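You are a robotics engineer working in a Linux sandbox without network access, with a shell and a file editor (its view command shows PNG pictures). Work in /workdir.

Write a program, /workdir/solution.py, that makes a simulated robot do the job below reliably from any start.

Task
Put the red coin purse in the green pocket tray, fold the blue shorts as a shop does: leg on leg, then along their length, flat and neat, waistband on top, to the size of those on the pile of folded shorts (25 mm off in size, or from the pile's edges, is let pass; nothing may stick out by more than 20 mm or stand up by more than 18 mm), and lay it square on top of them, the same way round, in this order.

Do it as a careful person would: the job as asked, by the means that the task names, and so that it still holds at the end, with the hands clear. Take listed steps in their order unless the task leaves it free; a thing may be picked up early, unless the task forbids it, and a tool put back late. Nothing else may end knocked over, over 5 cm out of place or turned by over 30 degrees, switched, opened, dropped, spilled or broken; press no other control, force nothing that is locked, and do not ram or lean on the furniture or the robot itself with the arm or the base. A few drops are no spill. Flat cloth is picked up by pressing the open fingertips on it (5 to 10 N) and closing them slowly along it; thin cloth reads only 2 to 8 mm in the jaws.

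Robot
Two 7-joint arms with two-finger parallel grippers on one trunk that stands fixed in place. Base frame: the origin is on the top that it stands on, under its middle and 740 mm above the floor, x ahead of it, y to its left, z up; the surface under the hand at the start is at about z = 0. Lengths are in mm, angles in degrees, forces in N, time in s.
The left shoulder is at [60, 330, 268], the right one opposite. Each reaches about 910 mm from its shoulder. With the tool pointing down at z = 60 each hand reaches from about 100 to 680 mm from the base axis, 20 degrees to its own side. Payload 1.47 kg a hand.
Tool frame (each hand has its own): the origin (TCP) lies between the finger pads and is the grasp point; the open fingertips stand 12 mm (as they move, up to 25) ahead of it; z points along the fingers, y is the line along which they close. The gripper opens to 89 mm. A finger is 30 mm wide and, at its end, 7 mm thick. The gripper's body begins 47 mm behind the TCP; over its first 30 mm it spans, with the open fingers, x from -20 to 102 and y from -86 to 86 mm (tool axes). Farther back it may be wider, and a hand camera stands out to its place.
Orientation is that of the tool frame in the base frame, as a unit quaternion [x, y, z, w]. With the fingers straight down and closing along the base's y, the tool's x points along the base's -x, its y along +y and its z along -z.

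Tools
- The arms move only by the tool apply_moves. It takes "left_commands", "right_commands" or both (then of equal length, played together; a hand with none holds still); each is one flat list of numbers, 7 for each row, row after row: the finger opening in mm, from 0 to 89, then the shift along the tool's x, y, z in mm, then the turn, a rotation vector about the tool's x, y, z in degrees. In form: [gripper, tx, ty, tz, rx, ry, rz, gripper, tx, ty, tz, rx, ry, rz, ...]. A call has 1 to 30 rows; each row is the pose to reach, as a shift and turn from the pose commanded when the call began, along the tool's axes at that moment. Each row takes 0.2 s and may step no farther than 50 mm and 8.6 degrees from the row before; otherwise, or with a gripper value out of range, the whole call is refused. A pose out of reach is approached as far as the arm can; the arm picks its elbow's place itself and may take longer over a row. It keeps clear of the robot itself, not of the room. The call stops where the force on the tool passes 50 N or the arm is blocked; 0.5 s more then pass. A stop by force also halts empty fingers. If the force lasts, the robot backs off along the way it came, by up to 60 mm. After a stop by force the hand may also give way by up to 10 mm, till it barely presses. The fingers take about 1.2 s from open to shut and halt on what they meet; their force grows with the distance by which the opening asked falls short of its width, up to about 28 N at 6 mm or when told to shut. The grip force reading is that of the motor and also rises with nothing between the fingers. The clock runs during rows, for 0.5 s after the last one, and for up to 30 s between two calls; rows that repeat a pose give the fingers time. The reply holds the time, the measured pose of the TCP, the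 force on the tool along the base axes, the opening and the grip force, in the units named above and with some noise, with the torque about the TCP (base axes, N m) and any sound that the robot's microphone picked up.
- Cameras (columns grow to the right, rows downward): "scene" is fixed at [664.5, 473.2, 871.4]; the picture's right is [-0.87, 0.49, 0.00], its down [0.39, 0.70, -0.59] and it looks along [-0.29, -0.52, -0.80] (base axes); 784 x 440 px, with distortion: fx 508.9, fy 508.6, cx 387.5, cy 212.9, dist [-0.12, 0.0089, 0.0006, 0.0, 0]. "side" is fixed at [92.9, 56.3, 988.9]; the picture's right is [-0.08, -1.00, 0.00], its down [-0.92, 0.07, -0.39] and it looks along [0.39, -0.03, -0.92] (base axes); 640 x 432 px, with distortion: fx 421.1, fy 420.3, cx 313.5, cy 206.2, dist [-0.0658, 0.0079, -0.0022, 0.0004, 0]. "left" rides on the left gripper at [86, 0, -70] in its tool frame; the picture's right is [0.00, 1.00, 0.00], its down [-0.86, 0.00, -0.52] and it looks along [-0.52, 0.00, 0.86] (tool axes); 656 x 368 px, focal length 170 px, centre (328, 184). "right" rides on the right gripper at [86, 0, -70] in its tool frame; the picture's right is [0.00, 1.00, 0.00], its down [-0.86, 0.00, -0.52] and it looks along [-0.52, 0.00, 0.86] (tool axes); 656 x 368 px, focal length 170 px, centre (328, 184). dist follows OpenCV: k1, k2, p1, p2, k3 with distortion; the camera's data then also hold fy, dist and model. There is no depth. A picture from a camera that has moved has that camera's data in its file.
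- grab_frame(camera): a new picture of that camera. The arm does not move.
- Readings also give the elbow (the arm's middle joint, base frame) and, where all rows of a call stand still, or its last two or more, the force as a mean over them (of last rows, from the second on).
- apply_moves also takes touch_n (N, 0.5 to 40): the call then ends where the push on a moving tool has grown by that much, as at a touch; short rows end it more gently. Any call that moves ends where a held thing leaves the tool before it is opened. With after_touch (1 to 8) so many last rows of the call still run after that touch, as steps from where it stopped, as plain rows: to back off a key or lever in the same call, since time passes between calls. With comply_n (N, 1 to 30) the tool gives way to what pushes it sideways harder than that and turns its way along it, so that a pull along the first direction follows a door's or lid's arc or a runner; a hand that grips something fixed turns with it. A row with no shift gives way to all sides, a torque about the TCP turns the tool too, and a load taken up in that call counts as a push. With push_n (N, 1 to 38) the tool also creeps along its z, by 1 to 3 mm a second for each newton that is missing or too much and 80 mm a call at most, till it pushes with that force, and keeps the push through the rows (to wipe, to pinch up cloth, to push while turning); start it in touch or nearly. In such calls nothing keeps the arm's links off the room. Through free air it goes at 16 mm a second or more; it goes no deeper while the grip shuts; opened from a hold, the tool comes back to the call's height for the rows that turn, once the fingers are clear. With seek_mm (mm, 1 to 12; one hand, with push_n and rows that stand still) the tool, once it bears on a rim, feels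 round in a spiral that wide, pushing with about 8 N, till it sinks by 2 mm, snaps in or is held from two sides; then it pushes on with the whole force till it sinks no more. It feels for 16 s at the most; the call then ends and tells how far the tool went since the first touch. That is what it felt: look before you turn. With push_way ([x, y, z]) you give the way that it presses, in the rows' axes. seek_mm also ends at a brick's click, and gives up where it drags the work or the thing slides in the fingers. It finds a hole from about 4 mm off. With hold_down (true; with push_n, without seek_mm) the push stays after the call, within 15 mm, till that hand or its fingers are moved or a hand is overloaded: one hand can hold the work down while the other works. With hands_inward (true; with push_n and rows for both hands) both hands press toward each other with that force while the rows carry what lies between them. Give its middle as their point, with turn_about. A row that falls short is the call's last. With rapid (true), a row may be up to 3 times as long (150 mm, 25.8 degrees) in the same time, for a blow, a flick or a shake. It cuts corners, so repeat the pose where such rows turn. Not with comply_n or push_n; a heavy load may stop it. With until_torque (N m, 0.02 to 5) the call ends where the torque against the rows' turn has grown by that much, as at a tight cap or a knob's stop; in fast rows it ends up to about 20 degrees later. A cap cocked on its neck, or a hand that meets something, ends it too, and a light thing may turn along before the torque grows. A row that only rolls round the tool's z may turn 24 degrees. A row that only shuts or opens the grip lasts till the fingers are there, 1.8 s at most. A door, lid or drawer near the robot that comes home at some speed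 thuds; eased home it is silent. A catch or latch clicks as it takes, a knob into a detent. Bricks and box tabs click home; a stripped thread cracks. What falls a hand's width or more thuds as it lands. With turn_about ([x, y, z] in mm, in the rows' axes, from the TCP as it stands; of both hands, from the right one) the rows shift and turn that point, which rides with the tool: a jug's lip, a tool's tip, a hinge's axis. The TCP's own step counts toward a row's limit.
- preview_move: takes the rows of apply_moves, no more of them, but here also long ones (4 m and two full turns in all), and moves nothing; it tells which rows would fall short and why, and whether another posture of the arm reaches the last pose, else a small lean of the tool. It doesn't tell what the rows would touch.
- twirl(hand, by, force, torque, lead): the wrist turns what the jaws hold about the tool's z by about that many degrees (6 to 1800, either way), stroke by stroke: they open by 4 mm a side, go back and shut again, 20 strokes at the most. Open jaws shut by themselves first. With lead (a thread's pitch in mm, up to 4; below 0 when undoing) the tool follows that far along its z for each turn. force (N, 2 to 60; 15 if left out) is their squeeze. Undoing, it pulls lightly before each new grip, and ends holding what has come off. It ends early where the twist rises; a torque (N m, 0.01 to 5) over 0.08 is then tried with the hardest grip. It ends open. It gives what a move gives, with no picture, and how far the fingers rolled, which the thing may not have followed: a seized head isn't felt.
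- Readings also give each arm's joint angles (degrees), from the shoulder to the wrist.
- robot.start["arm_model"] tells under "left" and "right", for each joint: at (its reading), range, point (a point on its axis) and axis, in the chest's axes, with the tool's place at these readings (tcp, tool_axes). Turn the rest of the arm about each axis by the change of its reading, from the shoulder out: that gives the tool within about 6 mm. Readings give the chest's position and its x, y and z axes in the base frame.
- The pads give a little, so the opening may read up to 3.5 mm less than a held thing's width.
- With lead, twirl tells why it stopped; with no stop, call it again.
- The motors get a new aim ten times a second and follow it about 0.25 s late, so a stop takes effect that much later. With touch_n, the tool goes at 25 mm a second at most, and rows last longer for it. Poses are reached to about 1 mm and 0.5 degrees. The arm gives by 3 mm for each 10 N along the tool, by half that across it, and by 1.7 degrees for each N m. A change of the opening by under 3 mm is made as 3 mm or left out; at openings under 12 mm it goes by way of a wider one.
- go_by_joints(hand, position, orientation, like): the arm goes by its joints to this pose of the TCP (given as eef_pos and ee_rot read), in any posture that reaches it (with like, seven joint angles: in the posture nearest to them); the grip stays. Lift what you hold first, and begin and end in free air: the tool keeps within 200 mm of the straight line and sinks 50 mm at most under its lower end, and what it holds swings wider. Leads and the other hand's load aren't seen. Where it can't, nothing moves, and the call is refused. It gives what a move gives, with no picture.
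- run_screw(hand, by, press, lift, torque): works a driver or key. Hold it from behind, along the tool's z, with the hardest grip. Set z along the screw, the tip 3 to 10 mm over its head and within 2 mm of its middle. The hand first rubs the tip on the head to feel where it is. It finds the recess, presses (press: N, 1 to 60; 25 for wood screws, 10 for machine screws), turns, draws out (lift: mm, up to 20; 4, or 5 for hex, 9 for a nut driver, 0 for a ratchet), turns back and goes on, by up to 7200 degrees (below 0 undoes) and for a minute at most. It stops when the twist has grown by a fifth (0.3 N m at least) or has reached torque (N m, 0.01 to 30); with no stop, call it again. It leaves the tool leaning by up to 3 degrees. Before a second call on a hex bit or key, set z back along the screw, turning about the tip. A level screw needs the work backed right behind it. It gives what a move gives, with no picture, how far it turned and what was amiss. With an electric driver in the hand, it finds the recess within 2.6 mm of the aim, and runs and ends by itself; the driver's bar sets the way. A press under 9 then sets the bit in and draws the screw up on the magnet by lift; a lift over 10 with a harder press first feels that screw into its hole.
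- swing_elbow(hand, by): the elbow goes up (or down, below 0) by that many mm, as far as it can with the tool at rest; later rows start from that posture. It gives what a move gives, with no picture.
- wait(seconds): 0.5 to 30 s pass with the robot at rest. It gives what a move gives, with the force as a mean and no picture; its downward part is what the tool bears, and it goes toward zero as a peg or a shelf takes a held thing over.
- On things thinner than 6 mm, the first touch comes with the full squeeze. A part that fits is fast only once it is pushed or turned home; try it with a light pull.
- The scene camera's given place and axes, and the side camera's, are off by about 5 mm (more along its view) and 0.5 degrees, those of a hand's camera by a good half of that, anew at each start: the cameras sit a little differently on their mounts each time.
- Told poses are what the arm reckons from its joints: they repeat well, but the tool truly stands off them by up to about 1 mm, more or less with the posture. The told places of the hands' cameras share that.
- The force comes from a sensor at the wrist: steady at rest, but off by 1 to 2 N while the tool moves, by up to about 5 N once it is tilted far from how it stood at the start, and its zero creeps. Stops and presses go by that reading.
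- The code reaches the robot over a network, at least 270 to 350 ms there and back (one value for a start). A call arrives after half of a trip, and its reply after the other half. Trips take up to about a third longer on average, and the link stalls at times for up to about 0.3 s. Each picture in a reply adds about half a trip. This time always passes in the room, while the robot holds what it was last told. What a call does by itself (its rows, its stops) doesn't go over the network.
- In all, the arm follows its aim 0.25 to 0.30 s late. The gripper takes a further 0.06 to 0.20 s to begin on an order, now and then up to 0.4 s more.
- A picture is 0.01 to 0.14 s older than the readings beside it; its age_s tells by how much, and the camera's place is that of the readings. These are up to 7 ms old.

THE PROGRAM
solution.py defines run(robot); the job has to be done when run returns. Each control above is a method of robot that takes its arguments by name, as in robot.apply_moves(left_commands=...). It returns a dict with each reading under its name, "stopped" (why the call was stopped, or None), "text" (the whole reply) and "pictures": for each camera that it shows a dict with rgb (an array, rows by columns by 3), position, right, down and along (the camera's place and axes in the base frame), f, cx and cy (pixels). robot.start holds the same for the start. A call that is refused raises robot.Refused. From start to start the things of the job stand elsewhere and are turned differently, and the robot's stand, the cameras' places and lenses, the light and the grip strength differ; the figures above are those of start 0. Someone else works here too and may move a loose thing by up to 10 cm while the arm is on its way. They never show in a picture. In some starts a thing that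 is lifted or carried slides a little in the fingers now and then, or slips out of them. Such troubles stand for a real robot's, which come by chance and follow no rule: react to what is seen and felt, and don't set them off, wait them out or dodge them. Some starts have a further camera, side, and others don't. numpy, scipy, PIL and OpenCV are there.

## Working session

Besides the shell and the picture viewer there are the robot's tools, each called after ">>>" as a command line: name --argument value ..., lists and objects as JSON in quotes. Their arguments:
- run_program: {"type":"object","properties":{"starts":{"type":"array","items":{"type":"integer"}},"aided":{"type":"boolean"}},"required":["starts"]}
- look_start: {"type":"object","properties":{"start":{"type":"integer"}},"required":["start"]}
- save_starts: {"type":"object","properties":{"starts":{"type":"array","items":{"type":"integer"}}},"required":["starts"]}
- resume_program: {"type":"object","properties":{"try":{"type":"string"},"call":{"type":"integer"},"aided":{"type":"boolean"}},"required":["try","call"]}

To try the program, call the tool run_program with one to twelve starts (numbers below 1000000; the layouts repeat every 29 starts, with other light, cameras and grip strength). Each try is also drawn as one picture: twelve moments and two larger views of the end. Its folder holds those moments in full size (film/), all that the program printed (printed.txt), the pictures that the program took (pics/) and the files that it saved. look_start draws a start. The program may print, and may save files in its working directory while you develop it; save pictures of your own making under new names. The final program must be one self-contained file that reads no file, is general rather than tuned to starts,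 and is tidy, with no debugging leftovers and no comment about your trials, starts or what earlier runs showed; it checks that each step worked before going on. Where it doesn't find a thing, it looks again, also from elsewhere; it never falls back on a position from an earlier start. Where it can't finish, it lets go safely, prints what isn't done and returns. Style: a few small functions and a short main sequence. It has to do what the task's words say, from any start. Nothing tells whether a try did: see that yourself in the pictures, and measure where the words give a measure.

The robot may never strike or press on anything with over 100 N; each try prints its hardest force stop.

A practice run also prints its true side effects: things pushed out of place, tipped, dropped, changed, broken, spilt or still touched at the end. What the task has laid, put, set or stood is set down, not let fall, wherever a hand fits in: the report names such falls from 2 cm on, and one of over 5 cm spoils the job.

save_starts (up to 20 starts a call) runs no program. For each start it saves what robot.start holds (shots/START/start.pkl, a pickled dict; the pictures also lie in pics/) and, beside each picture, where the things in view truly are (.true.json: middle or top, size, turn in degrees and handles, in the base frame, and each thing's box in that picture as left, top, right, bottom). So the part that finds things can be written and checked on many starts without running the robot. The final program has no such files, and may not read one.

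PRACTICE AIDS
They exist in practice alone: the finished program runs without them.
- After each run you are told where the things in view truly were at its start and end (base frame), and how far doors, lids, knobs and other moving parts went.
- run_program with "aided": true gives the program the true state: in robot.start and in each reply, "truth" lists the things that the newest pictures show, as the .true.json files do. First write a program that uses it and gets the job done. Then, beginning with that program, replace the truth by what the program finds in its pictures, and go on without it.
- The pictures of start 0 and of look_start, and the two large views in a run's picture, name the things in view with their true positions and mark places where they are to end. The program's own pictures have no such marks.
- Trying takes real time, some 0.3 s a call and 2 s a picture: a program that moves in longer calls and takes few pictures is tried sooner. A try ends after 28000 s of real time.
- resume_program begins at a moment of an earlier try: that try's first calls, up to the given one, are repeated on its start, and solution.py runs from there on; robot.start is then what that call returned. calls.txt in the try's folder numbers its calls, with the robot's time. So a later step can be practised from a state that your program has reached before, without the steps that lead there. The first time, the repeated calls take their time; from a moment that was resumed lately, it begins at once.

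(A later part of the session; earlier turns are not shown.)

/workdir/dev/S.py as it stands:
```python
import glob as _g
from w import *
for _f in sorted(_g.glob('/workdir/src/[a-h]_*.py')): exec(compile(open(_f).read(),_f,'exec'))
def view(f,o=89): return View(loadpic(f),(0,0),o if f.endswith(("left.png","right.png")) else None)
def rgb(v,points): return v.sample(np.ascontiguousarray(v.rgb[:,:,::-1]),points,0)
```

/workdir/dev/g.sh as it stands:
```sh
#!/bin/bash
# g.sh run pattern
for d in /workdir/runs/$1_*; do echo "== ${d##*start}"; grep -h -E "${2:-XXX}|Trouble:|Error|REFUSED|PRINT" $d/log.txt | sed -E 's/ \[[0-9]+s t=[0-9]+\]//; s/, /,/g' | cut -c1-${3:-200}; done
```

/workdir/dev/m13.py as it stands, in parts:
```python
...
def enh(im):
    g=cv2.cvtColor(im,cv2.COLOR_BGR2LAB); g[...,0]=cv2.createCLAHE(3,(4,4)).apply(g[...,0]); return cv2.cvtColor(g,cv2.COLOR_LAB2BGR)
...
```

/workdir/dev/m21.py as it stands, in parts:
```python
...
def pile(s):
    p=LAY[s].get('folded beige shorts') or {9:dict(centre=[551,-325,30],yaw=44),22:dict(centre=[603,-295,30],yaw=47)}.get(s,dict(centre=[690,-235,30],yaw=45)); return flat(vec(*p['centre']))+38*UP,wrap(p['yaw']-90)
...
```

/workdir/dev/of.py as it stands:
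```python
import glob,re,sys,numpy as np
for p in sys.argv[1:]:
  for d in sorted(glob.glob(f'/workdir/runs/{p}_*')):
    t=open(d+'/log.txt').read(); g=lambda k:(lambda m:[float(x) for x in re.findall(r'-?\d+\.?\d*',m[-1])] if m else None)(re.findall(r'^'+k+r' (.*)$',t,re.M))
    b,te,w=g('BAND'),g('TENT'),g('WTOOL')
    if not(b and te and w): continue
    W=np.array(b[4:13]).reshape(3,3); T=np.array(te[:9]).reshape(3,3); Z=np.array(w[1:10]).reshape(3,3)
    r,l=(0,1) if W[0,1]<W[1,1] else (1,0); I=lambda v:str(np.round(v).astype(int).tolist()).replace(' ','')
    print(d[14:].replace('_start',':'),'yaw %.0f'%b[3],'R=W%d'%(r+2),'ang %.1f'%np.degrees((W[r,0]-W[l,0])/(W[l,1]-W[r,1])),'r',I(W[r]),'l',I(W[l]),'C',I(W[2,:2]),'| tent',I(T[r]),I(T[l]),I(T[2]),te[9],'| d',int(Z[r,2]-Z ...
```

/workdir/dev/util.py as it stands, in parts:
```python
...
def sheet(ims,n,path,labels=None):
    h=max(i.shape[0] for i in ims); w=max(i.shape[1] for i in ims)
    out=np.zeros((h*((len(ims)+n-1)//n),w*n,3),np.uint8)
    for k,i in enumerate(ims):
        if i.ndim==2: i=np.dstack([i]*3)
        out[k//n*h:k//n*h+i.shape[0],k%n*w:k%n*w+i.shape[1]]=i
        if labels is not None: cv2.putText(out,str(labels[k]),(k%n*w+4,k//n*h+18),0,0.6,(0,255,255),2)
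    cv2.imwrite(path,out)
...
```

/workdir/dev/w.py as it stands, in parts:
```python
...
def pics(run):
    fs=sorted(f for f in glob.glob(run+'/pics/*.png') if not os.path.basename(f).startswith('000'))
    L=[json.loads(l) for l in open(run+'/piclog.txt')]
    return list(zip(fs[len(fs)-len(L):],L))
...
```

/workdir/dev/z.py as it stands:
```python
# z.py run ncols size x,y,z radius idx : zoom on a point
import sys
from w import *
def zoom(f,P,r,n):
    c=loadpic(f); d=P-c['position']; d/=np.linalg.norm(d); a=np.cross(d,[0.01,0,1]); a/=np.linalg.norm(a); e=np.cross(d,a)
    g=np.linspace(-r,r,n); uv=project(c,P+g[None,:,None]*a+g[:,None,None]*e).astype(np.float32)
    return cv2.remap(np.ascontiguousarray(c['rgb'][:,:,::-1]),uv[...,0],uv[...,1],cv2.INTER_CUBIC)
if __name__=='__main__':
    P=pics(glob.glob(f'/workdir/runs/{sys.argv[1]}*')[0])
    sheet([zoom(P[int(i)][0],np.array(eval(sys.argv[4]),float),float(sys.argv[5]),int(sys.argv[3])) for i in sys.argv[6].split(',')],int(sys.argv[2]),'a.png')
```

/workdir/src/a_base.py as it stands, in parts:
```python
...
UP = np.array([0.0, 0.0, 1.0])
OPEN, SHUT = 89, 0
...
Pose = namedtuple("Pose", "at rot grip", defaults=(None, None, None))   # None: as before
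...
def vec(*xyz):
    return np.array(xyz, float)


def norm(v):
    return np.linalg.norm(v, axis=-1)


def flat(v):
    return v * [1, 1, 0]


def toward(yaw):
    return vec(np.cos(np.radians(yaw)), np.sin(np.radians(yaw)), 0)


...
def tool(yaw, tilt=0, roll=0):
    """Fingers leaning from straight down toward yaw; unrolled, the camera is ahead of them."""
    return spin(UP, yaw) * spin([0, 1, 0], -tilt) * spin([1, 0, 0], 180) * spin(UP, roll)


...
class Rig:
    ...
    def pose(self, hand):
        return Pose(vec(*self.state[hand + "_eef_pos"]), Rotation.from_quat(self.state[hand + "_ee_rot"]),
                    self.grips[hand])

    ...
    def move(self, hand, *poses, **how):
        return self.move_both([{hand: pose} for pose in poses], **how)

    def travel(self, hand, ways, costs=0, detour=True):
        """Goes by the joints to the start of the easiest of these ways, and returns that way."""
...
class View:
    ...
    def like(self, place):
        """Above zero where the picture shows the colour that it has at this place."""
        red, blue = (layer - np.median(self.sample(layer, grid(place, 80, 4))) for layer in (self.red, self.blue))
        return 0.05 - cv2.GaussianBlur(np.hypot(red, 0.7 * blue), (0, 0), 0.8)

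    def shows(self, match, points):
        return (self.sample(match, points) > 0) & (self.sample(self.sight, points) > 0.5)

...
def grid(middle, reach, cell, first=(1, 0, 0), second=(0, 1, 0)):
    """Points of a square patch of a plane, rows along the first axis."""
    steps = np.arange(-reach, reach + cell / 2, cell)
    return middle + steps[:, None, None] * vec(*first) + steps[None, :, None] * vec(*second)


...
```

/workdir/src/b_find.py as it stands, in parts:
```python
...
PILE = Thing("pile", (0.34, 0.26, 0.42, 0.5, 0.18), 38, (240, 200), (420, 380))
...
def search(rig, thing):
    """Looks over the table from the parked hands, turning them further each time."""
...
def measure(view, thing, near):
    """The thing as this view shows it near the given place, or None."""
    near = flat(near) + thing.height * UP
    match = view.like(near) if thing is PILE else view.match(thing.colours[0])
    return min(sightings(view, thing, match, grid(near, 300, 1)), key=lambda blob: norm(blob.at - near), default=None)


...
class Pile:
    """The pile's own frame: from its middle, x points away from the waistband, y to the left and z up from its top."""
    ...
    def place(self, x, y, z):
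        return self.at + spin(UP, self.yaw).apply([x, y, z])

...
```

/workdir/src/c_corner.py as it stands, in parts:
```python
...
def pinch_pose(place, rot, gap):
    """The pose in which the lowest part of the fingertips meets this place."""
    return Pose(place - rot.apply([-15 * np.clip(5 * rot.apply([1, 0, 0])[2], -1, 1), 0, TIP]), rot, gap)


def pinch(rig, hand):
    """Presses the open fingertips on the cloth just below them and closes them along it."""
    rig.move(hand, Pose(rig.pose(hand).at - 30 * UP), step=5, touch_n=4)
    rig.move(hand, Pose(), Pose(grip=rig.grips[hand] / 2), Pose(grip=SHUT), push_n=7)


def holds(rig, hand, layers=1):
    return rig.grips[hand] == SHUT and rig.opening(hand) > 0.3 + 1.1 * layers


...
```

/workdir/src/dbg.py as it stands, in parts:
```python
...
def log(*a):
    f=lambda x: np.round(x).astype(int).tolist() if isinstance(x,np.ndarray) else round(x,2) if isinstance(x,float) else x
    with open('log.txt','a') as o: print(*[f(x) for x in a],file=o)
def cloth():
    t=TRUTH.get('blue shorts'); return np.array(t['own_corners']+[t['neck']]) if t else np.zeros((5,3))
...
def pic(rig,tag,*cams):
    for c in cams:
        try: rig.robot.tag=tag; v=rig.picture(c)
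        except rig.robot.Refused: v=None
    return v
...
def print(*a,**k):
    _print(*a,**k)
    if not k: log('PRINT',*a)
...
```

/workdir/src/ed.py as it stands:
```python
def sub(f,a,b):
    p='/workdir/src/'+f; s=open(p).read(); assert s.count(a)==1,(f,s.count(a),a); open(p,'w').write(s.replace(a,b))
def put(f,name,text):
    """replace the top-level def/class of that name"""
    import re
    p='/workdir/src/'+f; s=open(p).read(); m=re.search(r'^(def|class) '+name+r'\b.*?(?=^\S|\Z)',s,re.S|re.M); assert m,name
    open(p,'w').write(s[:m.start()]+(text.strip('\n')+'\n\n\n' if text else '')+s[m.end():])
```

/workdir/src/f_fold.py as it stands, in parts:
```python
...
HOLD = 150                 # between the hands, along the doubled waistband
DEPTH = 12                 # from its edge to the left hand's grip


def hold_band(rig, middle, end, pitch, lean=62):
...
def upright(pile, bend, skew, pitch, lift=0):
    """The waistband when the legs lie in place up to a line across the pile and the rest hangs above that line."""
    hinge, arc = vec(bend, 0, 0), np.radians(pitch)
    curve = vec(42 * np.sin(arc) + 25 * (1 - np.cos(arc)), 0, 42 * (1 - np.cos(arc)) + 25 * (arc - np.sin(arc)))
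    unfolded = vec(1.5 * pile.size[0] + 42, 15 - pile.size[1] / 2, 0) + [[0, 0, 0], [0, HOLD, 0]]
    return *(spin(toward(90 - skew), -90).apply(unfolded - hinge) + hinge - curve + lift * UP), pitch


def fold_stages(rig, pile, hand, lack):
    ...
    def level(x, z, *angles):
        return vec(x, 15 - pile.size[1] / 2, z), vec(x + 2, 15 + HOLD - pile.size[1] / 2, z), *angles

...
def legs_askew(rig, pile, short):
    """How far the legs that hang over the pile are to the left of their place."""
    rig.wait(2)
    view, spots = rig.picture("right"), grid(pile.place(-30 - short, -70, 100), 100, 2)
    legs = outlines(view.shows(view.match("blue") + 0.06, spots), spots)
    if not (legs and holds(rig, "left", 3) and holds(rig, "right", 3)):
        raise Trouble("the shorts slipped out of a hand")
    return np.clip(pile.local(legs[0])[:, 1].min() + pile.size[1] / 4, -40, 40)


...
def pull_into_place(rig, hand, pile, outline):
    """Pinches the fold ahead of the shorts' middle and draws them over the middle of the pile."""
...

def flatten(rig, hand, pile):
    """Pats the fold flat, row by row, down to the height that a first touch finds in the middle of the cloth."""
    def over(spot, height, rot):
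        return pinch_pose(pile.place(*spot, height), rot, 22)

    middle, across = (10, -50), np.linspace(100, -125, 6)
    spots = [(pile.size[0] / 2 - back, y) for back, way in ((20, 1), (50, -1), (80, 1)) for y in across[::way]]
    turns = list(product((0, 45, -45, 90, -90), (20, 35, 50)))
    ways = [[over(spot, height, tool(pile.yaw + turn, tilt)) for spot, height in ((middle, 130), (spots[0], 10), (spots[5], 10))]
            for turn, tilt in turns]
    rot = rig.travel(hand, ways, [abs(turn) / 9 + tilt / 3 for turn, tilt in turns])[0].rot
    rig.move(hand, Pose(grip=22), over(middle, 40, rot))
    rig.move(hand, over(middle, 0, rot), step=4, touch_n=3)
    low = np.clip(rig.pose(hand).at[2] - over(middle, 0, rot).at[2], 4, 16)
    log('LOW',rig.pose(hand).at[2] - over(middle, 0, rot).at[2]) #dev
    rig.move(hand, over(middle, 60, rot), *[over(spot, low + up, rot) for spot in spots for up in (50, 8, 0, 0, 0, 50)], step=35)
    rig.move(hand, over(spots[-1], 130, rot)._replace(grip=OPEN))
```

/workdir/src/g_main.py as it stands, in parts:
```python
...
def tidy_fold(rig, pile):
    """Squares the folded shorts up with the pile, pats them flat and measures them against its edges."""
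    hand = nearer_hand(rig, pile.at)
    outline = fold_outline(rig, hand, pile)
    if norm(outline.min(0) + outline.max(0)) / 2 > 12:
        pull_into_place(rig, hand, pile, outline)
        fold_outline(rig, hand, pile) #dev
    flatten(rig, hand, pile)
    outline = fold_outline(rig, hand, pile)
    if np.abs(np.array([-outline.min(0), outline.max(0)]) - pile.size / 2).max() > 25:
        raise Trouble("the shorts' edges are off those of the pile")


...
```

```bash
cd /workdir/src; python3 - <<'E'
from ed import *
sub('f_fold.py','vec(1.5 * pile.size[0] + 42, 15 - pile.size[1] / 2, 0)','vec(1.5 * pile.size[0] + 42, MARGIN - pile.size[1] / 2, 0)')
sub('f_fold.py','return vec(x, 15 - pile.size[1] / 2, z), vec(x + 2, 15 + HOLD - pile.size[1] / 2, z), *angles','return vec(x, MARGIN - pile.size[1] / 2, z), vec(x + 2, MARGIN + HOLD - pile.size[1] / 2, z), *angles')
sub('f_fold.py',"DEPTH = 12                 # from its edge to the left hand's grip\n","DEPTH = 12                 # from its edge to the left hand's grip\nMARGIN = 12                # from the pile's right edge to the right hand\n")
sub('f_fold.py','.min() + pile.size[1] / 4, -40, 40)','.min() + 0.29 * pile.size[1], -40, 45)')
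put('f_fold.py','pull_into_place','''
def pull_ahead(rig, hand, pile, outline):
    """Pinches the fold and draws the shorts over the middle of the pile; the pinch itself gains a little."""
    grip = vec(outline[np.abs(outline[:, 1] + 55) < 20, 0].max() - 22, -55, 0)
    shift = vec(-(outline[:, 0].min() + outline[:, 0].max()) / 2 - 10, 0, 0)
    turns = list(product((90, -90), (0, 20, -20, 35, -35)))
    ways = [[pinch_pose(pile.place(*spot + height * UP), tool(pile.yaw + turn, tilt), 60)
             for spot, height in ((grip, 120), (grip, 35), (grip + shift, 10))] for turn, tilt in turns]
    above, near, _ = rig.travel(hand, ways, [abs(tilt) for _, tilt in turns])
    rig.move(hand, above, near)
    pinch(rig, hand)
    start = rig.pose(hand).at
    end = start + pile.place(*shift) - pile.at
    if holds(rig, hand, 3):
        rig.move(hand, Pose(start + 10 * UP), Pose(end + 10 * UP), Pose(end + 5 * UP), step=10)
    rig.move(hand, Pose(grip=70), Pose(rig.pose(hand).at + 100 * UP), Pose(grip=OPEN), step=20)
''')
put('f_fold.py','flatten','''
def flatten(rig, hand, pile):
    """Pats the shorts flat, row by row, down to the height that a first touch finds in the middle of the cloth."""
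    def over(spot, height, rot):
        return pinch_pose(pile.place(*spot, height), rot, 22)

    middle, across = (10, -50), np.linspace(135, -125, 7)
    spots = [(pile.size[0] / 2 - back, y) for row, back in enumerate(range(20, 230, 34)) for y in across[::(-1) ** row]]
    turns = list(product((0, 45, -45, 90, -90), (20, 35, 50)))
    ways = [[over(spot, height, tool(pile.yaw + turn, tilt)) for spot, height in ((middle, 130), (spots[0], 10), (spots[6], 10))]
            for turn, tilt in turns]
    rot = rig.travel(hand, ways, [abs(turn) / 9 + tilt / 3 for turn, tilt in turns])[0].rot
    rig.move(hand, Pose(grip=22), over(middle, 40, rot))
    rig.move(hand, over(middle, 0, rot), step=4, touch_n=3)
    low = np.clip(rig.pose(hand).at[2] - over(middle, 0, rot).at[2], 4, 16)
    log('LOW',rig.pose(hand).at[2] - over(middle, 0, rot).at[2]) #dev
    rig.move(hand, over(middle, 60, rot))
    for part, less in ((spots[:21], 0), (spots[21:], 0), (spots[:14], 4)): #dev
        rig.move(hand, *[over(spot, low - less + up, rot) for spot in part for up in (40, 6, 0, 0, 40)]) #dev
        pic(rig,'pat','scene'); log('TOP',TRUTH['blue shorts']['top_z']) #dev
    rig.move(hand, Pose(rig.pose(hand).at + 80 * UP, grip=OPEN))
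''')
sub('g_main.py','''    if norm(outline.min(0) + outline.max(0)) / 2 > 12:
        pull_into_place(rig, hand, pile, outline)''','''    if (outline[:, 0].min() + outline[:, 0].max()) / 2 < -17:
        pull_ahead(rig, hand, pile, outline)''')
E
./mk; python3 -c "
used=set(list(range(0,31))+list(range(32,38))+[39,45,51,56]+list(range(58,63))+list(range(64,71))+list(range(87,91))+[93,95,96,100,104,111,112,113]+list(range(116,131))+[132,133,137,141,142,143,146,148,152,154,158,159,162,166,167,170,171,173])
print([(s,s%29) for s in (146,154,173,162,117,132,166,167,170,129,119,127,142)])"; grep -h "^PILE" ../runs/13[268]_*/log.txt /dev/null -H | sed -E 's/.*start([0-9]+).log.txt:PILE/\1/' | awk '{print $1%29, $0}' | sort -n | tr '\n' ';'
```

```text
[(146, 1), (154, 9), (173, 28), (162, 17), (117, 1), (132, 16), (166, 21), (167, 22), (170, 25), (129, 13), (119, 3), (127, 11), (142, 26)]
0 116 [620, 216, 38] 0.73 [271, 302, 0];2 118 [598, -147, 38] -40.22 [271, 301, 0] 0;3 119 [653, -362, 38] -47.14 [268, 296, 0];3 148 [653, -360, 38] -47.72 [275, 306, 0] 0;4 120 [664, -284, 38] -41.49 [269, 299, 0] 0;5 121 [618, 226, 38] -0.23 [267, 299, 0];6 122 [586, -310, 38] -43.47 [277, 307, 0] 0;7 123 [589, -282, 38] -49.28 [270, 300, 0];7 152 [585, -280, 38] -45.67 [270, 301, 0] 0;8 124 [632, -180, 38] -45.36 [270, 300, 0];9 125 [547, -325, 38] -46.93 [277, 306, 0];10 126 [630, -241, 38] -44.07 [267, 299, 0] 0;11 127 [576, -301, 38] -42.41 [266, 295, 0];12 128 [664, -207, 38] -41.81 [273, 300, 0] 0;13 129 [661, -226, 38] -75.49 [313, 304, 0] 0;13 158 [653, -220, 38] -44.33 [274, 304, 0] 0;14 130 [620, 206, 38] -0.06 [274, 306, 0];14 159 [618, 207, 38] 0.41 [266, 299, 0] 0;17 133 [517, -139, 38] -42.91 [272, 301, 0] 0;17 133 [518, -139, 38] -42.91 [271, 300, 0];17 162 [519, -137, 38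] -42.56 [280, 308, 0] 0;21 137 [654, -358, 38] -41.82 [272, 304, 0] 0;21 166 [653, -366, 38] -41.85 [271, 300, 0] 0;22 167 [604, -298, 38] -44.27 [267, 297, 0] 0;25 141 [695, -253, 38] -43.57 [271, 298, 0];25 141 [695, -254, 38] -43.6 [272, 299, 0] 0;25 170 [697, -255, 38] -43.69 [268, 295, 0] 0;26 142 [579, -220, 38] -44.37 [272, 300, 0];26 171 [583, -227, 38] -44.44 [273, 304, 0] 0;27 143 [500, -513, 38] -91.32 [275, 306, 0] 30;
```

```bash
cd /workdir/dev; cat m13.py | head -40; cat > pm.py <<'E'
import sys
from m13 import *
import re
o=[]
for d in sorted(glob.glob('/workdir/runs/13[268]_*')):
    t=open(d+'/log.txt').read(); m=re.search(r'^PILE (.*)$',t,re.M)
    if not m: continue
    P=[float(x) for x in re.findall(r'-?\d+\.?\d*',m[1])]
    for f,l in pics(d):
        v=view(f)
        if l['tag']=='look' and norm(flat(v.at-vec(*P[:3])))<200 and v.at[2]>400:
            b=measure(v,PILE,vec(*P[:3]))
            if b: p=Pile(b); o.append('%s:%d %d,%d f%.2f'%(d.split('start')[1],p.yaw,*p.size[:2],cv2.contourArea(b.outline[:,:2].astype(np.float32))/p.size[0]/p.size[1]))
            break
print('; '.join(o))
E
python3 pm.py
```

```text
from S import *
from z import zoom
def enh(im):
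    g=cv2.cvtColor(im,cv2.COLOR_BGR2LAB); g[...,0]=cv2.createCLAHE(3,(4,4)).apply(g[...,0]); return cv2.cvtColor(g,cv2.COLOR_LAB2BGR)
def marks(im,v,g,l):
    uv=v.pixels(g); t=l['truth']
    for p in t['own_corners'][2:]+[t['neck']]:
        d=norm(uv-v.pixels(vec(*p))); k=np.unravel_index(d.argmin(),d.shape)
        if d.min()<2: cv2.circle(im,(int(k[1]),int(k[0])),3,(0,0,255),1)
    return im
if __name__=='__main__':
  rows=[]
  for s,i in((1,13),(12,9),(16,13)):
    f,l=pics(f'/workdir/runs/030_start{s}')[i]; v=view(f); g=grid(vec(230,0,5),225,.9,(-1,0,0),(0,-1,0))[130:340,:500]
    rows.append(marks(enh(rgb(v,g)),v,g,l))
  r2=[]
  for run,i,k in(('030_start12',1,3),('030_start12',2,3),('029_start12',4,2),('029_start3',4,2),('030_start27',4,2),('028_start3',None,2)):
    P=pics('/workdir/runs/'+run); f,l=P[i] if i else [p for p in P if p[1]['tag']=='in'][0]; v=view(f); W=vec(*l['truth']['own_corners'][k]); d=(W-v.at)/norm(W-v.at); a=np.cross(d,[0.01,0,1]); a/=norm(a)
    g=grid(W,60,.48,np.cross(d,a),a)[:250,:250]; r2.append(marks(enh(rgb(v,g)),v,g,l))
  cv2.imwrite('a.png',np.vstack([np.hstack(rows),np.hstack(r2)]))
116:0 270,302 f0.86; 119:-47 267,296 f0.86; 121:0 266,297 f0.86; 123:-49 270,299 f0.86; 124:-45 269,299 f0.86; 125:-46 277,306 f0.85; 127:-42 266,295 f0.85; 130:0 274,304 f0.86; 133:-42 270,300 f0.85; 141:-43 272,298 f0.85; 142:-44 272,301 f0.85; 118:-40 271,300 f0.85; 120:-41 269,298 f0.85; 122:-43 276,307 f0.85; 126:-44 266,298 f0.86; 128:-41 274,299 f0.85; 129:-76 284,303 f0.81; 133:-42 271,300 f0.85; 137:-41 272,304 f0.85; 141:-43 272,298 f0.85; 143:-91 275,305 f0.86; 148:-47 275,305 f0.86; 152:-45 270,301 f0.86; 158:-44 274,303 f0.85; 159:0 266,298 f0.86; 162:-42 279,307 f0.85; 166:-41 270,300 f0.86; 167:-44 266,296 f0.86; 170:-43 268,295 f0.86; 171:-44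 273,303 f0.85
```

```bash
cd /workdir/dev; cat S.py | head -30; cat > pm2.py <<'E'
from m13 import *
d='/workdir/runs/136_start129'; P=vec(661,-226,38); ims=[]
for f,l in pics(d):
    v=view(f)
    if l['tag']=='look' and norm(flat(v.at-P))<200 and v.at[2]>400:
        g=grid(P,260,1.3,(-1,0,0),(0,-1,0)); ims+= [rgb(v,g)]
        for near in (P,vec(653,-220,38),vec(640,-230,38)):
            ims.append(cv2.cvtColor((v.shows(v.like(near),g)*255).astype(np.uint8),cv2.COLOR_GRAY2BGR)); b=measure(v,PILE,near); p=Pile(b); print(b.size,b.yaw,p.yaw,p.size)
sheet(ims,4,'a.png')
E
python3 pm2.py
```

```text
import glob as _g
from w import *
for _f in sorted(_g.glob('/workdir/src/[a-h]_*.py')): exec(compile(open(_f).read(),_f,'exec'))
def view(f,o=89): return View(loadpic(f),(0,0),o if f.endswith(("left.png","right.png")) else None)
def rgb(v,points): return v.sample(np.ascontiguousarray(v.rgb[:,:,::-1]),points,0)
[301.95129395 284.99938965] 14.56369400024414 -76.69084244618524 [284.33533978 303.12852239   0.        ]
[301.89657593 285.02633667] 14.620874404907227 -76.6705919495978 [284.34714194 303.1100599    0.        ]
[301.95129395 284.99938965] 14.56369400024414 -76.7072847694252 [284.32573093 303.14348509   0.        ]
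[313.60461426 303.11642456] 105.08079147338867 -76.35324329995218 [313.23667565 304.95551987   0.        ]
[313.61575317 303.05435181] 105.14098358154297 -76.32122455293192 [313.24703341 304.9089207    0.        ]
[313.60461426 303.11642456] 105.08079147338867 -76.34328713789279 [313.23990685 304.94104016   0.        ]
```

View /workdir/dev/a.png

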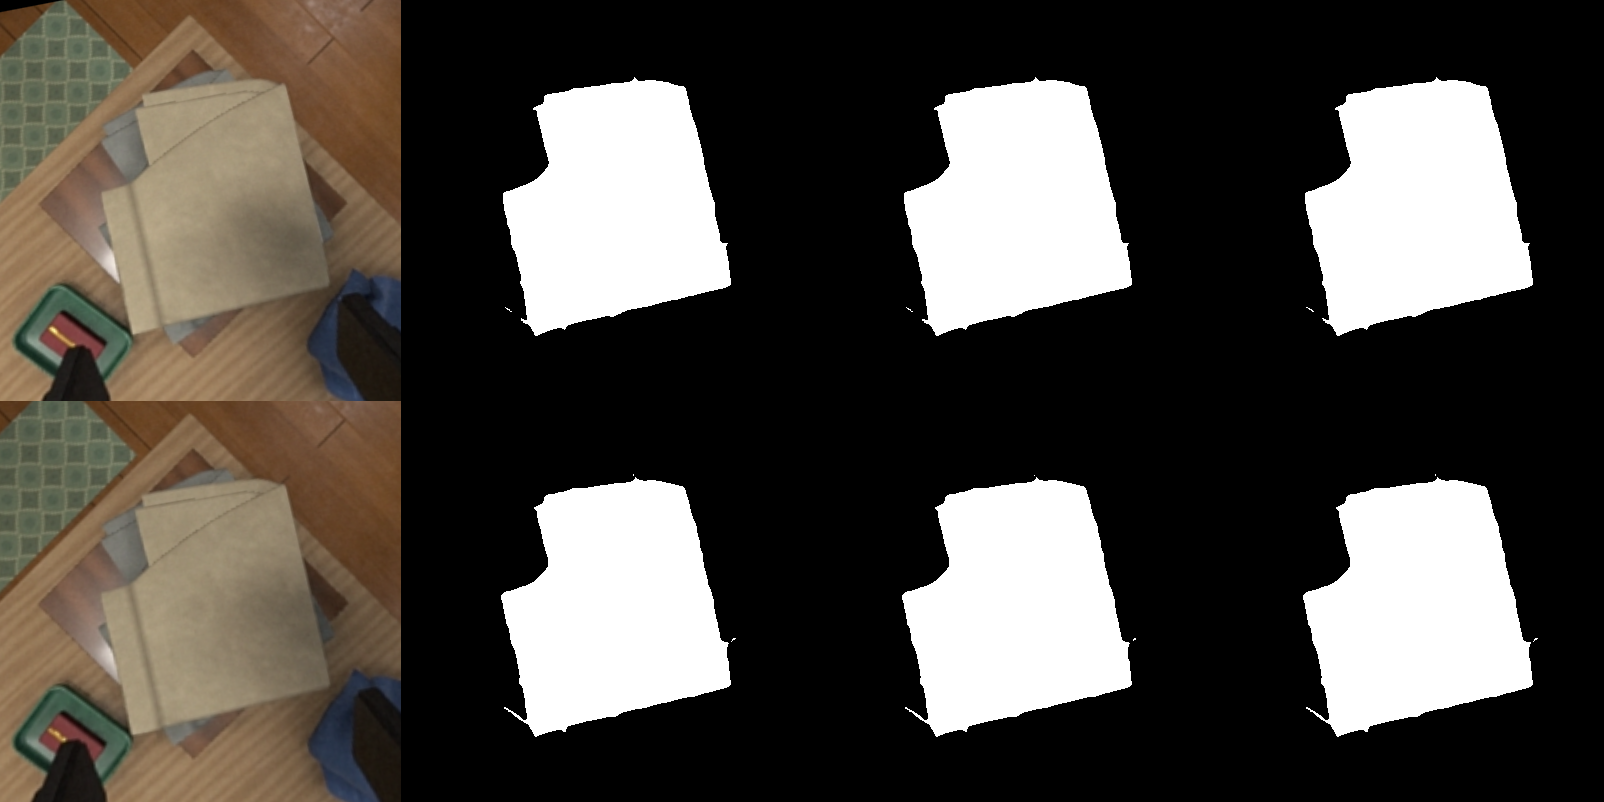

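```bash
cd /workdir/src; python3 - <<'E'
from ed import *
sub('a_base.py','return 0.05 - cv2.GaussianBlur(np.hypot(red, 0.7 * blue), (0, 0), 0.8)','return ndimage.grey_opening(0.05 - cv2.GaussianBlur(np.hypot(red, 0.7 * blue), (0, 0), 0.8), 3)')
E
cd ../dev; python3 pm2.py | tail -1; python3 pm.py | cut -c1-900; cd ../src; ./mk
```

```text
[301.47787476 277.41549683] 14.349332809448242 -76.52634222037103 [276.88336524 302.79484276   0.        ]
116:0 270,302 f0.86; 119:-47 267,296 f0.86; 121:0 266,297 f0.86; 123:-49 270,299 f0.86; 124:-45 269,299 f0.86; 125:-46 277,306 f0.85; 127:-42 266,295 f0.85; 130:0 274,304 f0.86; 133:-42 270,300 f0.85; 141:-43 272,298 f0.85; 142:-44 272,301 f0.85; 118:-40 271,300 f0.85; 120:-41 269,298 f0.85; 122:-43 276,307 f0.85; 126:-44 266,298 f0.86; 128:-41 274,299 f0.85; 129:-76 273,301 f0.85; 133:-42 271,300 f0.85; 137:-41 272,304 f0.85; 141:-43 272,298 f0.85; 143:-91 275,305 f0.86; 148:-47 275,305 f0.86; 152:-45 270,300 f0.86; 158:-44 274,303 f0.85; 159:0 266,298 f0.86; 162:-42 279,307 f0.85; 166:-41 270,300 f0.86; 167:-44 266,296 f0.86; 170:-43 268,295 f0.86; 171:-44 273,303 f0.85
```

>>> run_program --starts '[146,154,173,166,167,170,119,187,185,189,193,194]' --aided true

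```text
start 146: the program ran to its end; ended at 362 s after 139 calls; force stops 0; side effects: none; picture: runs/145_start146/film.png
truly, at the start (base frame, mm): red coin purse middle [208.0, -128.0, 10.0], turned 142.0 degrees; din dish top [370.0, 121.0, 4.0], turned 149.0 degrees; blue shorts middle [295.0, -381.0, 34.0], its own corners (two of the hem, then the upper outer ends) [[320.0, -421.0, 1.0], [405.0, -323.0, 1.0], [331.0, -250.0, 6.0], [208.0, -336.0, 2.0]], the middle of its top edge [334.0, -313.0, 1.0], 18% lying open; folded beige shorts middle [517.0, -83.0, 30.0], turned 44.0 degrees; folded grey shorts middle [539.0, -88.0, 14.0], turned 41.0 degrees; linen board middle [522.0, -82.0, 3.0], turned 43.0 degrees; green pocket tray middle [370.0, 121.0, 11.0], turned 149.0 degrees
truly, at the end (base frame, mm): red coin purse middle [366.0, 123.0, 14.0], turned 60.0 degrees; din dish top [370.0, 121.0, 4.0], turned 149.0 degrees; blue shorts middle [518.0, -93.0, 48.0], its own corners (two of the hem, then the upper outer ends) [[583.0, 64.0, 49.0], [613.0, 32.0, 40.0], [446.0, 47.0, 57.0], [434.0, 40.0, 38.0]], the middle of its top edge [325.0, -72.0, 51.0], 32% lying open

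start 154: the program ran to its end; ended at 382 s after 139 calls; force stops 0; side effects: none; picture: runs/145_start154/film.png
truly, at the start (base frame, mm): red coin purse middle [280.0, -371.0, 10.0], turned 152.0 degrees; din dish top [370.0, -146.0, 4.0], turned 143.0 degrees; blue shorts middle [264.0, -629.0, 34.0], its own corners (two of the hem, then the upper outer ends) [[294.0, -665.0, 1.0], [364.0, -555.0, 1.0], [279.0, -494.0, 5.0], [171.0, -597.0, 2.0]], the middle of its top edge [292.0, -556.0, 1.0], 18% lying open; green pocket tray middle [370.0, -146.0, 11.0], turned 143.0 degrees; folded beige shorts middle [551.0, -325.0, 30.0], turned 44.0 degrees
truly, at the end (base frame, mm): red coin purse middle [370.0, -149.0, 14.0], turned -127.0 degrees; din dish top [370.0, -146.0, 4.0], turned 143.0 degrees; blue shorts middle [547.0, -354.0, 47.0], its own corners (two of the hem, then the upper outer ends) [[603.0, -192.0, 50.0], [638.0, -226.0, 40.0], [477.0, -219.0, 54.0], [477.0, -219.0, 40.0]], the middle of its top edge [344.0, -347.0, 48.0], 33% lying open; folded beige shorts middle [551.0, -324.0, 30.0], turned 44.0 degrees

start 173: the program ran to its end; ended at 367 s after 130 calls; force stops 0; side effects: none; picture: runs/145_start173/film.png
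truly, at the start (base frame, mm): red coin purse middle [322.0, -272.0, 10.0], turned 104.0 degrees; din dish top [475.0, -46.0, 4.0], turned 158.0 degrees; blue shorts middle [401.0, -558.0, 34.0], its own corners (two of the hem, then the upper outer ends) [[426.0, -597.0, 1.0], [511.0, -500.0, 1.0], [437.0, -426.0, 6.0], [314.0, -513.0, 2.0]], the middle of its top edge [440.0, -490.0, 1.0], 18% lying open; green pocket tray middle [475.0, -46.0, 11.0], turned 158.0 degrees; folded beige shorts middle [636.0, -254.0, 30.0], turned 47.0 degrees; folded grey shorts middle [659.0, -257.0, 14.0], turned 44.0 degrees; linen board middle [641.0, -253.0, 3.0], turned 46.0 degrees
truly, at the end (base frame, mm): red coin purse middle [472.0, -46.0, 14.0], turned 68.0 degrees; din dish top [475.0, -46.0, 4.0], turned 158.0 degrees; blue shorts middle [626.0, -278.0, 48.0], its own corners (two of the hem, then the upper outer ends) [[689.0, -124.0, 50.0], [708.0, -167.0, 39.0], [564.0, -137.0, 51.0], [557.0, -125.0, 34.0]], the middle of its top edge [428.0, -254.0, 42.0], 31% lying open

start 166: the program ran to its end; ended at 356 s after 128 calls; force stops 0; side effects: none; picture: runs/145_start166/film.png
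truly, at the start (base frame, mm): red coin purse middle [379.0, -389.0, 10.0], turned 129.0 degrees; din dish top [498.0, -175.0, 4.0], turned 130.0 degrees; blue shorts middle [380.0, -654.0, 34.0], its own corners (two of the hem, then the upper outer ends) [[403.0, -695.0, 1.0], [492.0, -600.0, 1.0], [420.0, -524.0, 5.0], [295.0, -606.0, 2.0]], the middle of its top edge [421.0, -588.0, 1.0], 18% lying open; green pocket tray middle [498.0, -175.0, 11.0], turned 130.0 degrees; folded beige shorts middle [653.0, -359.0, 30.0], turned 49.0 degrees; folded grey shorts middle [674.0, -362.0, 14.0], turned 46.0 degrees; linen board middle [657.0, -357.0, 3.0], turned 47.0 degrees
truly, at the end (base frame, mm): red coin purse middle [499.0, -180.0, 14.0], turned -140.0 degrees; din dish top [498.0, -175.0, 4.0], turned 130.0 degrees; blue shorts middle [636.0, -369.0, 52.0], its own corners (two of the hem, then the upper outer ends) [[676.0, -216.0, 32.0], [743.0, -248.0, 40.0], [572.0, -253.0, 56.0], [573.0, -255.0, 41.0]], the middle of its top edge [449.0, -391.0, 46.0], 31% lying open

start 167: the program ran to its end; ended at 355 s after 128 calls; force stops 0; side effects: none; picture: runs/145_start167/film.png
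truly, at the start (base frame, mm): red coin purse middle [322.0, -368.0, 10.0], turned 123.0 degrees; din dish top [429.0, -101.0, 4.0], turned 155.0 degrees; blue shorts middle [312.0, -611.0, 34.0], its own corners (two of the hem, then the upper outer ends) [[326.0, -655.0, 1.0], [432.0, -580.0, 1.0], [377.0, -492.0, 5.0], [238.0, -546.0, 2.0]], the middle of its top edge [365.0, -554.0, 1.0], 18% lying open; green pocket tray middle [429.0, -101.0, 11.0], turned 155.0 degrees; folded beige shorts middle [603.0, -295.0, 30.0], turned 47.0 degrees; folded grey shorts middle [626.0, -298.0, 14.0], turned 44.0 degrees; linen board middle [607.0, -294.0, 3.0], turned 45.0 degrees
truly, at the end (base frame, mm): red coin purse middle [436.0, -91.0, 14.0], turned 65.0 degrees; din dish top [429.0, -101.0, 4.0], turned 155.0 degrees; blue shorts middle [601.0, -315.0, 47.0], its own corners (two of the hem, then the upper outer ends) [[657.0, -153.0, 50.0], [690.0, -196.0, 40.0], [533.0, -176.0, 56.0], [523.0, -171.0, 36.0]], the middle of its top edge [398.0, -302.0, 45.0], 31% lying open

start 170: the program ran to its end; ended at 348 s after 128 calls; force stops 0; side effects: none; picture: runs/145_start170/film.png
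truly, at the start (base frame, mm): red coin purse middle [386.0, -302.0, 10.0], turned 113.0 degrees; din dish top [471.0, -113.0, 4.0], turned 142.0 degrees; blue shorts middle [425.0, -581.0, 34.0], its own corners (two of the hem, then the upper outer ends) [[456.0, -615.0, 1.0], [523.0, -504.0, 1.0], [437.0, -445.0, 5.0], [331.0, -551.0, 2.0]], the middle of its top edge [451.0, -507.0, 1.0], 18% lying open; green pocket tray middle [471.0, -113.0, 11.0], turned 142.0 degrees; folded beige shorts middle [698.0, -250.0, 30.0], turned 47.0 degrees; folded grey shorts middle [722.0, -253.0, 14.0], turned 44.0 degrees; linen board middle [703.0, -248.0, 3.0], turned 46.0 degrees
truly, at the end (base frame, mm): red coin purse middle [472.0, -114.0, 14.0], turned 52.0 degrees; din dish top [471.0, -113.0, 4.0], turned 142.0 degrees; blue shorts middle [689.0, -274.0, 48.0], its own corners (two of the hem, then the upper outer ends) [[703.0, -133.0, 40.0], [767.0, -165.0, 40.0], [616.0, -132.0, 52.0], [624.0, -130.0, 36.0]], the middle of its top edge [504.0, -253.0, 41.0], 32% lying open

start 119: the program ran to its end; ended at 341 s after 128 calls; force stops 0; side effects: none; picture: runs/145_start119/film.png
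truly, at the start (base frame, mm): red coin purse middle [383.0, -444.0, 10.0], turned 132.0 degrees; din dish top [454.0, -200.0, 4.0], turned 131.0 degrees; blue shorts middle [416.0, -709.0, 34.0], its own corners (two of the hem, then the upper outer ends) [[444.0, -746.0, 1.0], [520.0, -640.0, 1.0], [440.0, -575.0, 5.0], [325.0, -671.0, 2.0]], the middle of its top edge [448.0, -638.0, 1.0], 18% lying open; green pocket tray middle [454.0, -200.0, 11.0], turned 131.0 degrees; folded beige shorts middle [655.0, -358.0, 30.0], turned 43.0 degrees; folded grey shorts middle [677.0, -365.0, 14.0], turned 41.0 degrees
truly, at the end (base frame, mm): red coin purse middle [452.0, -201.0, 14.0], turned -138.0 degrees; din dish top [454.0, -200.0, 4.0], turned 131.0 degrees; blue shorts middle [636.0, -356.0, 52.0], its own corners (two of the hem, then the upper outer ends) [[675.0, -221.0, 33.0], [741.0, -280.0, 40.0], [593.0, -239.0, 61.0], [586.0, -237.0, 40.0]], the middle of its top edge [453.0, -352.0, 45.0], 28% lying open
Not done: fold the shorts and lay them on the pile (the shorts' edges are off those of the pile).

start 187: the program ran to its end; ended at 354 s after 127 calls; force stops 0; side effects: none; picture: runs/145_start187/film.png
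truly, at the start (base frame, mm): red coin purse middle [415.0, -291.0, 10.0], turned 158.0 degrees; din dish top [471.0, -53.0, 4.0], turned 143.0 degrees; blue shorts middle [437.0, -523.0, 34.0], its own corners (two of the hem, then the upper outer ends) [[461.0, -562.0, 1.0], [547.0, -464.0, 1.0], [472.0, -391.0, 6.0], [349.0, -478.0, 2.0]], the middle of its top edge [476.0, -455.0, 1.0], 18% lying open; green pocket tray middle [471.0, -53.0, 11.0], turned 143.0 degrees; folded beige shorts middle [655.0, -219.0, 30.0], turned 46.0 degrees
truly, at the end (base frame, mm): red coin purse middle [472.0, -55.0, 14.0], turned -127.0 degrees; din dish top [471.0, -53.0, 4.0], turned 143.0 degrees; blue shorts middle [637.0, -229.0, 51.0], its own corners (two of the hem, then the upper outer ends) [[684.0, -69.0, 45.0], [741.0, -116.0, 39.0], [579.0, -102.0, 51.0], [582.0, -98.0, 37.0]], the middle of its top edge [449.0, -218.0, 43.0], 30% lying open

start 185: the program ran to its end; ended at 352 s after 128 calls; force stops 0; side effects: none; picture: runs/145_start185/film.png
truly, at the start (base frame, mm): red coin purse middle [301.0, -341.0, 10.0], turned 126.0 degrees; din dish top [377.0, -142.0, 4.0], turned 121.0 degrees; blue shorts middle [321.0, -632.0, 34.0], its own corners (two of the hem, then the upper outer ends) [[351.0, -668.0, 1.0], [423.0, -560.0, 1.0], [340.0, -497.0, 5.0], [229.0, -598.0, 2.0]], the middle of its top edge [351.0, -560.0, 1.0], 18% lying open; green pocket tray middle [377.0, -142.0, 11.0], turned 121.0 degrees; folded beige shorts middle [580.0, -292.0, 30.0], turned 49.0 degrees; folded grey shorts middle [601.0, -296.0, 14.0], turned 46.0 degrees; linen board middle [584.0, -291.0, 3.0], turned 47.0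 degrees
truly, at the end (base frame, mm): red coin purse middle [374.0, -141.0, 14.0], turned -149.0 degrees; din dish top [377.0, -142.0, 4.0], turned 121.0 degrees; blue shorts middle [578.0, -303.0, 47.0], its own corners (two of the hem, then the upper outer ends) [[634.0, -141.0, 39.0], [633.0, -189.0, 40.0], [497.0, -184.0, 53.0], [487.0, -169.0, 32.0]], the middle of its top edge [380.0, -321.0, 46.0], 32% lying open

start 189: the program ran to its end; ended at 351 s after 127 calls; force stops 0; side effects: none; picture: runs/145_start189/film.png
truly, at the start (base frame, mm): red coin purse middle [265.0, -402.0, 10.0], turned 148.0 degrees; din dish top [392.0, -136.0, 4.0], turned 137.0 degrees; blue shorts middle [295.0, -666.0, 34.0], its own corners (two of the hem, then the upper outer ends) [[326.0, -701.0, 1.0], [393.0, -589.0, 1.0], [308.0, -531.0, 5.0], [201.0, -637.0, 2.0]], the middle of its top edge [322.0, -593.0, 1.0], 18% lying open; green pocket tray middle [392.0, -136.0, 11.0], turned 137.0 degrees; folded beige shorts middle [562.0, -313.0, 30.0], turned 45.0 degrees; folded grey shorts middle [585.0, -317.0, 14.0], turned 42.0 degrees; linen board middle [567.0, -311.0, 3.0], turned 44.0 degrees
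truly, at the end (base frame, mm): red coin purse middle [391.0, -134.0, 14.0], turned 47.0 degrees; din dish top [392.0, -136.0, 4.0], turned 137.0 degrees; blue shorts middle [547.0, -326.0, 51.0], its own corners (two of the hem, then the upper outer ends) [[618.0, -158.0, 38.0], [617.0, -226.0, 39.0], [492.0, -198.0, 56.0], [495.0, -183.0, 40.0]], the middle of its top edge [361.0, -299.0, 42.0], 30% lying open; folded beige shorts middle [562.0, -312.0, 30.0], turned 45.0 degrees

start 193: the program ran to its end; ended at 359 s after 127 calls; force stops 0; side effects: none; picture: runs/145_start193/film.png
truly, at the start (base frame, mm): red coin purse middle [289.0, -393.0, 10.0], turned 109.0 degrees; din dish top [383.0, -159.0, 4.0], turned 123.0 degrees; blue shorts middle [270.0, -654.0, 34.0], its own corners (two of the hem, then the upper outer ends) [[280.0, -700.0, 1.0], [394.0, -636.0, 1.0], [348.0, -543.0, 5.0], [203.0, -583.0, 2.0]], the middle of its top edge [330.0, -604.0, 1.0], 18% lying open; green pocket tray middle [383.0, -159.0, 11.0], turned 123.0 degrees; folded beige shorts middle [571.0, -310.0, 30.0], turned 46.0 degrees
truly, at the end (base frame, mm): red coin purse middle [381.0, -157.0, 14.0], turned 33.0 degrees; din dish top [383.0, -159.0, 4.0], turned 123.0 degrees; blue shorts middle [570.0, -326.0, 47.0], its own corners (two of the hem, then the upper outer ends) [[656.0, -159.0, 41.0], [617.0, -209.0, 40.0], [513.0, -205.0, 54.0], [496.0, -181.0, 33.0]], the middle of its top edge [371.0, -317.0, 47.0], 33% lying open; folded beige shorts middle [571.0, -310.0, 30.0], turned 46.0 degrees
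Not done: fold the shorts and lay them on the pile (the shorts' edges are off those of the pile).

start 194: the program ran to its end; ended at 360 s after 128 calls; force stops 0; side effects: none; picture: runs/145_start194/film.png
truly, at the start (base frame, mm): red coin purse middle [322.0, -308.0, 10.0], turned 124.0 degrees; din dish top [377.0, -142.0, 4.0], turned 143.0 degrees; blue shorts middle [304.0, -615.0, 34.0], its own corners (two of the hem, then the upper outer ends) [[320.0, -659.0, 1.0], [424.0, -581.0, 1.0], [367.0, -494.0, 5.0], [229.0, -552.0, 2.0]], the middle of its top edge [357.0, -557.0, 1.0], 18% lying open; green pocket tray middle [377.0, -142.0, 11.0], turned 143.0 degrees; folded beige shorts middle [596.0, -276.0, 30.0], turned 43.0 degrees; folded grey shorts middle [617.0, -283.0, 14.0], turned 41.0 degrees
truly, at the end (base frame, mm): red coin purse middle [378.0, -143.0, 14.0], turned 53.0 degrees; din dish top [377.0, -142.0, 4.0], turned 143.0 degrees; blue shorts middle [589.0, -300.0, 47.0], its own corners (two of the hem, then the upper outer ends) [[651.0, -134.0, 48.0], [685.0, -182.0, 39.0], [529.0, -164.0, 53.0], [514.0, -157.0, 37.0]], the middle of its top edge [390.0, -287.0, 49.0], 31% lying open
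```

```bash
cd /workdir/dev; ./g.sh 145 "^(CRASH|SEEN|ASK|LOW|TOP)" 130 | tr '\n' ' ' | sed 's/==/\n==/g'; echo; python3 of.py 145 | cut -d'|' -f2-; cat > en2.py <<'E'
# en2.py N cols which globs : top views in the pile's frame (which: first/last/all)
import sys,re
from m13 import *
ims=[]; N=int(sys.argv[1])
for d in [d for g in sys.argv[4:] for d in sorted(glob.glob(f'/workdir/runs/{g}'))]:
    t=open(d+'/log.txt').read(); m=re.search(r'^PILE (.*)$',t,re.M)
    if not m: continue
    q=[float(x) for x in re.findall(r'-?\d+\.?\d*',m[1])]; P,A=vec(*q[:3]),q[3]
    L=[(f,l) for f,l in pics(d) if l['tag']=='top']
    for f,l in {'first':L[:1],'last':L[-1:],'all':L}[sys.argv[3]]:
        v=view(f); g=grid(P+12*UP,205,410/N,-toward(A),-toward(A+90))[:N,:N]
        im=enh(rgb(v,g)); k=N/410; cv2.rectangle(im,(int((205-161)*k),int((205-139)*k)),(int((205+155)*k),int((205+139)*k)),(0,255,255),1)
        ims.append(cv2.putText(im.copy(),d.split('start')[1]+' '+str(l['truth'] and l['truth']['top_z']),(2,14),0,.45,(0,255,255),1))
sheet(ims,int(sys.argv[2]),'a.png')
E
python3 en2.py 260 6 last '145_*'
```

```text
== 119 ASK 14.08 SEEN [-138,-153] [107,160] LOW 17.32 TOP 84.0 TOP 77.0 TOP 77.0 SEEN [-137,-153] [108,161] PRINT Not done: fold the shorts and lay them on the pile (the shorts' edges are off those of the pile). 
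== 146 ASK 4.97 SEEN [-146,-149] [137,167] LOW 16.22 TOP 69.0 TOP 69.0 TOP 68.0 SEEN [-145,-146] [138,167] 
== 154 ASK -9.2 SEEN [-133,-165] [141,159] LOW 11.02 TOP 69.0 TOP 65.0 TOP 65.0 SEEN [-128,-164] [144,159] 
== 166 ASK -15.82 SEEN [-134,-162] [134,172] LOW 16.32 TOP 81.0 TOP 73.0 TOP 72.0 SEEN [-134,-161] [135,172] 
== 167 ASK 16.7 SEEN [-137,-146] [140,154] LOW 9.82 TOP 72.0 TOP 72.0 TOP 71.0 SEEN [-136,-146] [141,152] 
== 170 ASK 25.92 SEEN [-140,-155] [146,133] LOW 9.48 TOP 75.0 TOP 75.0 TOP 72.0 SEEN [-137,-153] [147,134] 
== 173 ASK 17.52 SEEN [-147,-155] [138,143] LOW 11.02 TOP 71.0 TOP 71.0 TOP 69.0 SEEN [-147,-156] [139,143] 
== 185 ASK 12.66 SEEN [-146,-154] [126,167] LOW 11.12 TOP 72.0 TOP 68.0 TOP 67.0 SEEN [-145,-153] [131,167] 
== 187 ASK -7.1 SEEN [-141,-165] [127,159] LOW 19.94 TOP 79.0 TOP 73.0 TOP 73.0 SEEN [-141,-164] [130,158] 
== 189 ASK 2.8 SEEN [-147,-173] [128,168] LOW 23.42 TOP 80.0 TOP 76.0 TOP 76.0 SEEN [-147,-171] [128,168] 
== 193 ASK -4.45 SEEN [-141,-155] [135,179] LOW 10.52 TOP 68.0 TOP 66.0 TOP 64.0 SEEN [-141,-151] [137,180] PRINT Not done: fold the shorts and lay them on the pile (the shorts' edges are off those of the pile). 
== 194 ASK 22.6 SEEN [-136,-161] [134,151] LOW 10.72 TOP 72.0 TOP 72.0 TOP 67.0 SEEN [-134,-155] [135,148] 
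 tent [-40,12,182] [-44,-49,175] [-41,-5,-5] 5.2 | d -9 -2
 tent [-46,6,167] [-53,-62,172] [-41,-6,5] 5.6 | d -3 15
 tent [-51,5,168] [-33,-47,174] [-32,-4,-8] 5.6 | d -3 1
 tent [-37,31,177] [-38,-42,176] [-36,-4,-7] 5.5 | d -5 -1
 tent [-52,3,179] [-45,-59,169] [-40,-5,-7] 6.5 | d -10 -2
 tent [-32,27,181] [-54,-39,172] [-41,1,1] 5.2 | d -2 -5
 tent [-49,24,188] [-40,-50,176] [-37,1,-2] 5.5 | d -14 -10
 tent [-54,23,186] [-27,-51,174] [-32,2,-4] 7.6 | d -21 -11
 tent [-35,29,178] [-39,-47,173] [-37,0,-7] 5.2 | d -8 -4
 tent [-60,12,172] [-28,-39,174] [-41,2,5] 5.8 | d -13 -6
 tent [-58,6,184] [-16,-57,174] [-31,-1,-4] 7.5 | d -30 -11
 tent [-51,15,177] [-38,-52,173] [-34,-5,-7] 6.5 | d -13 1
```

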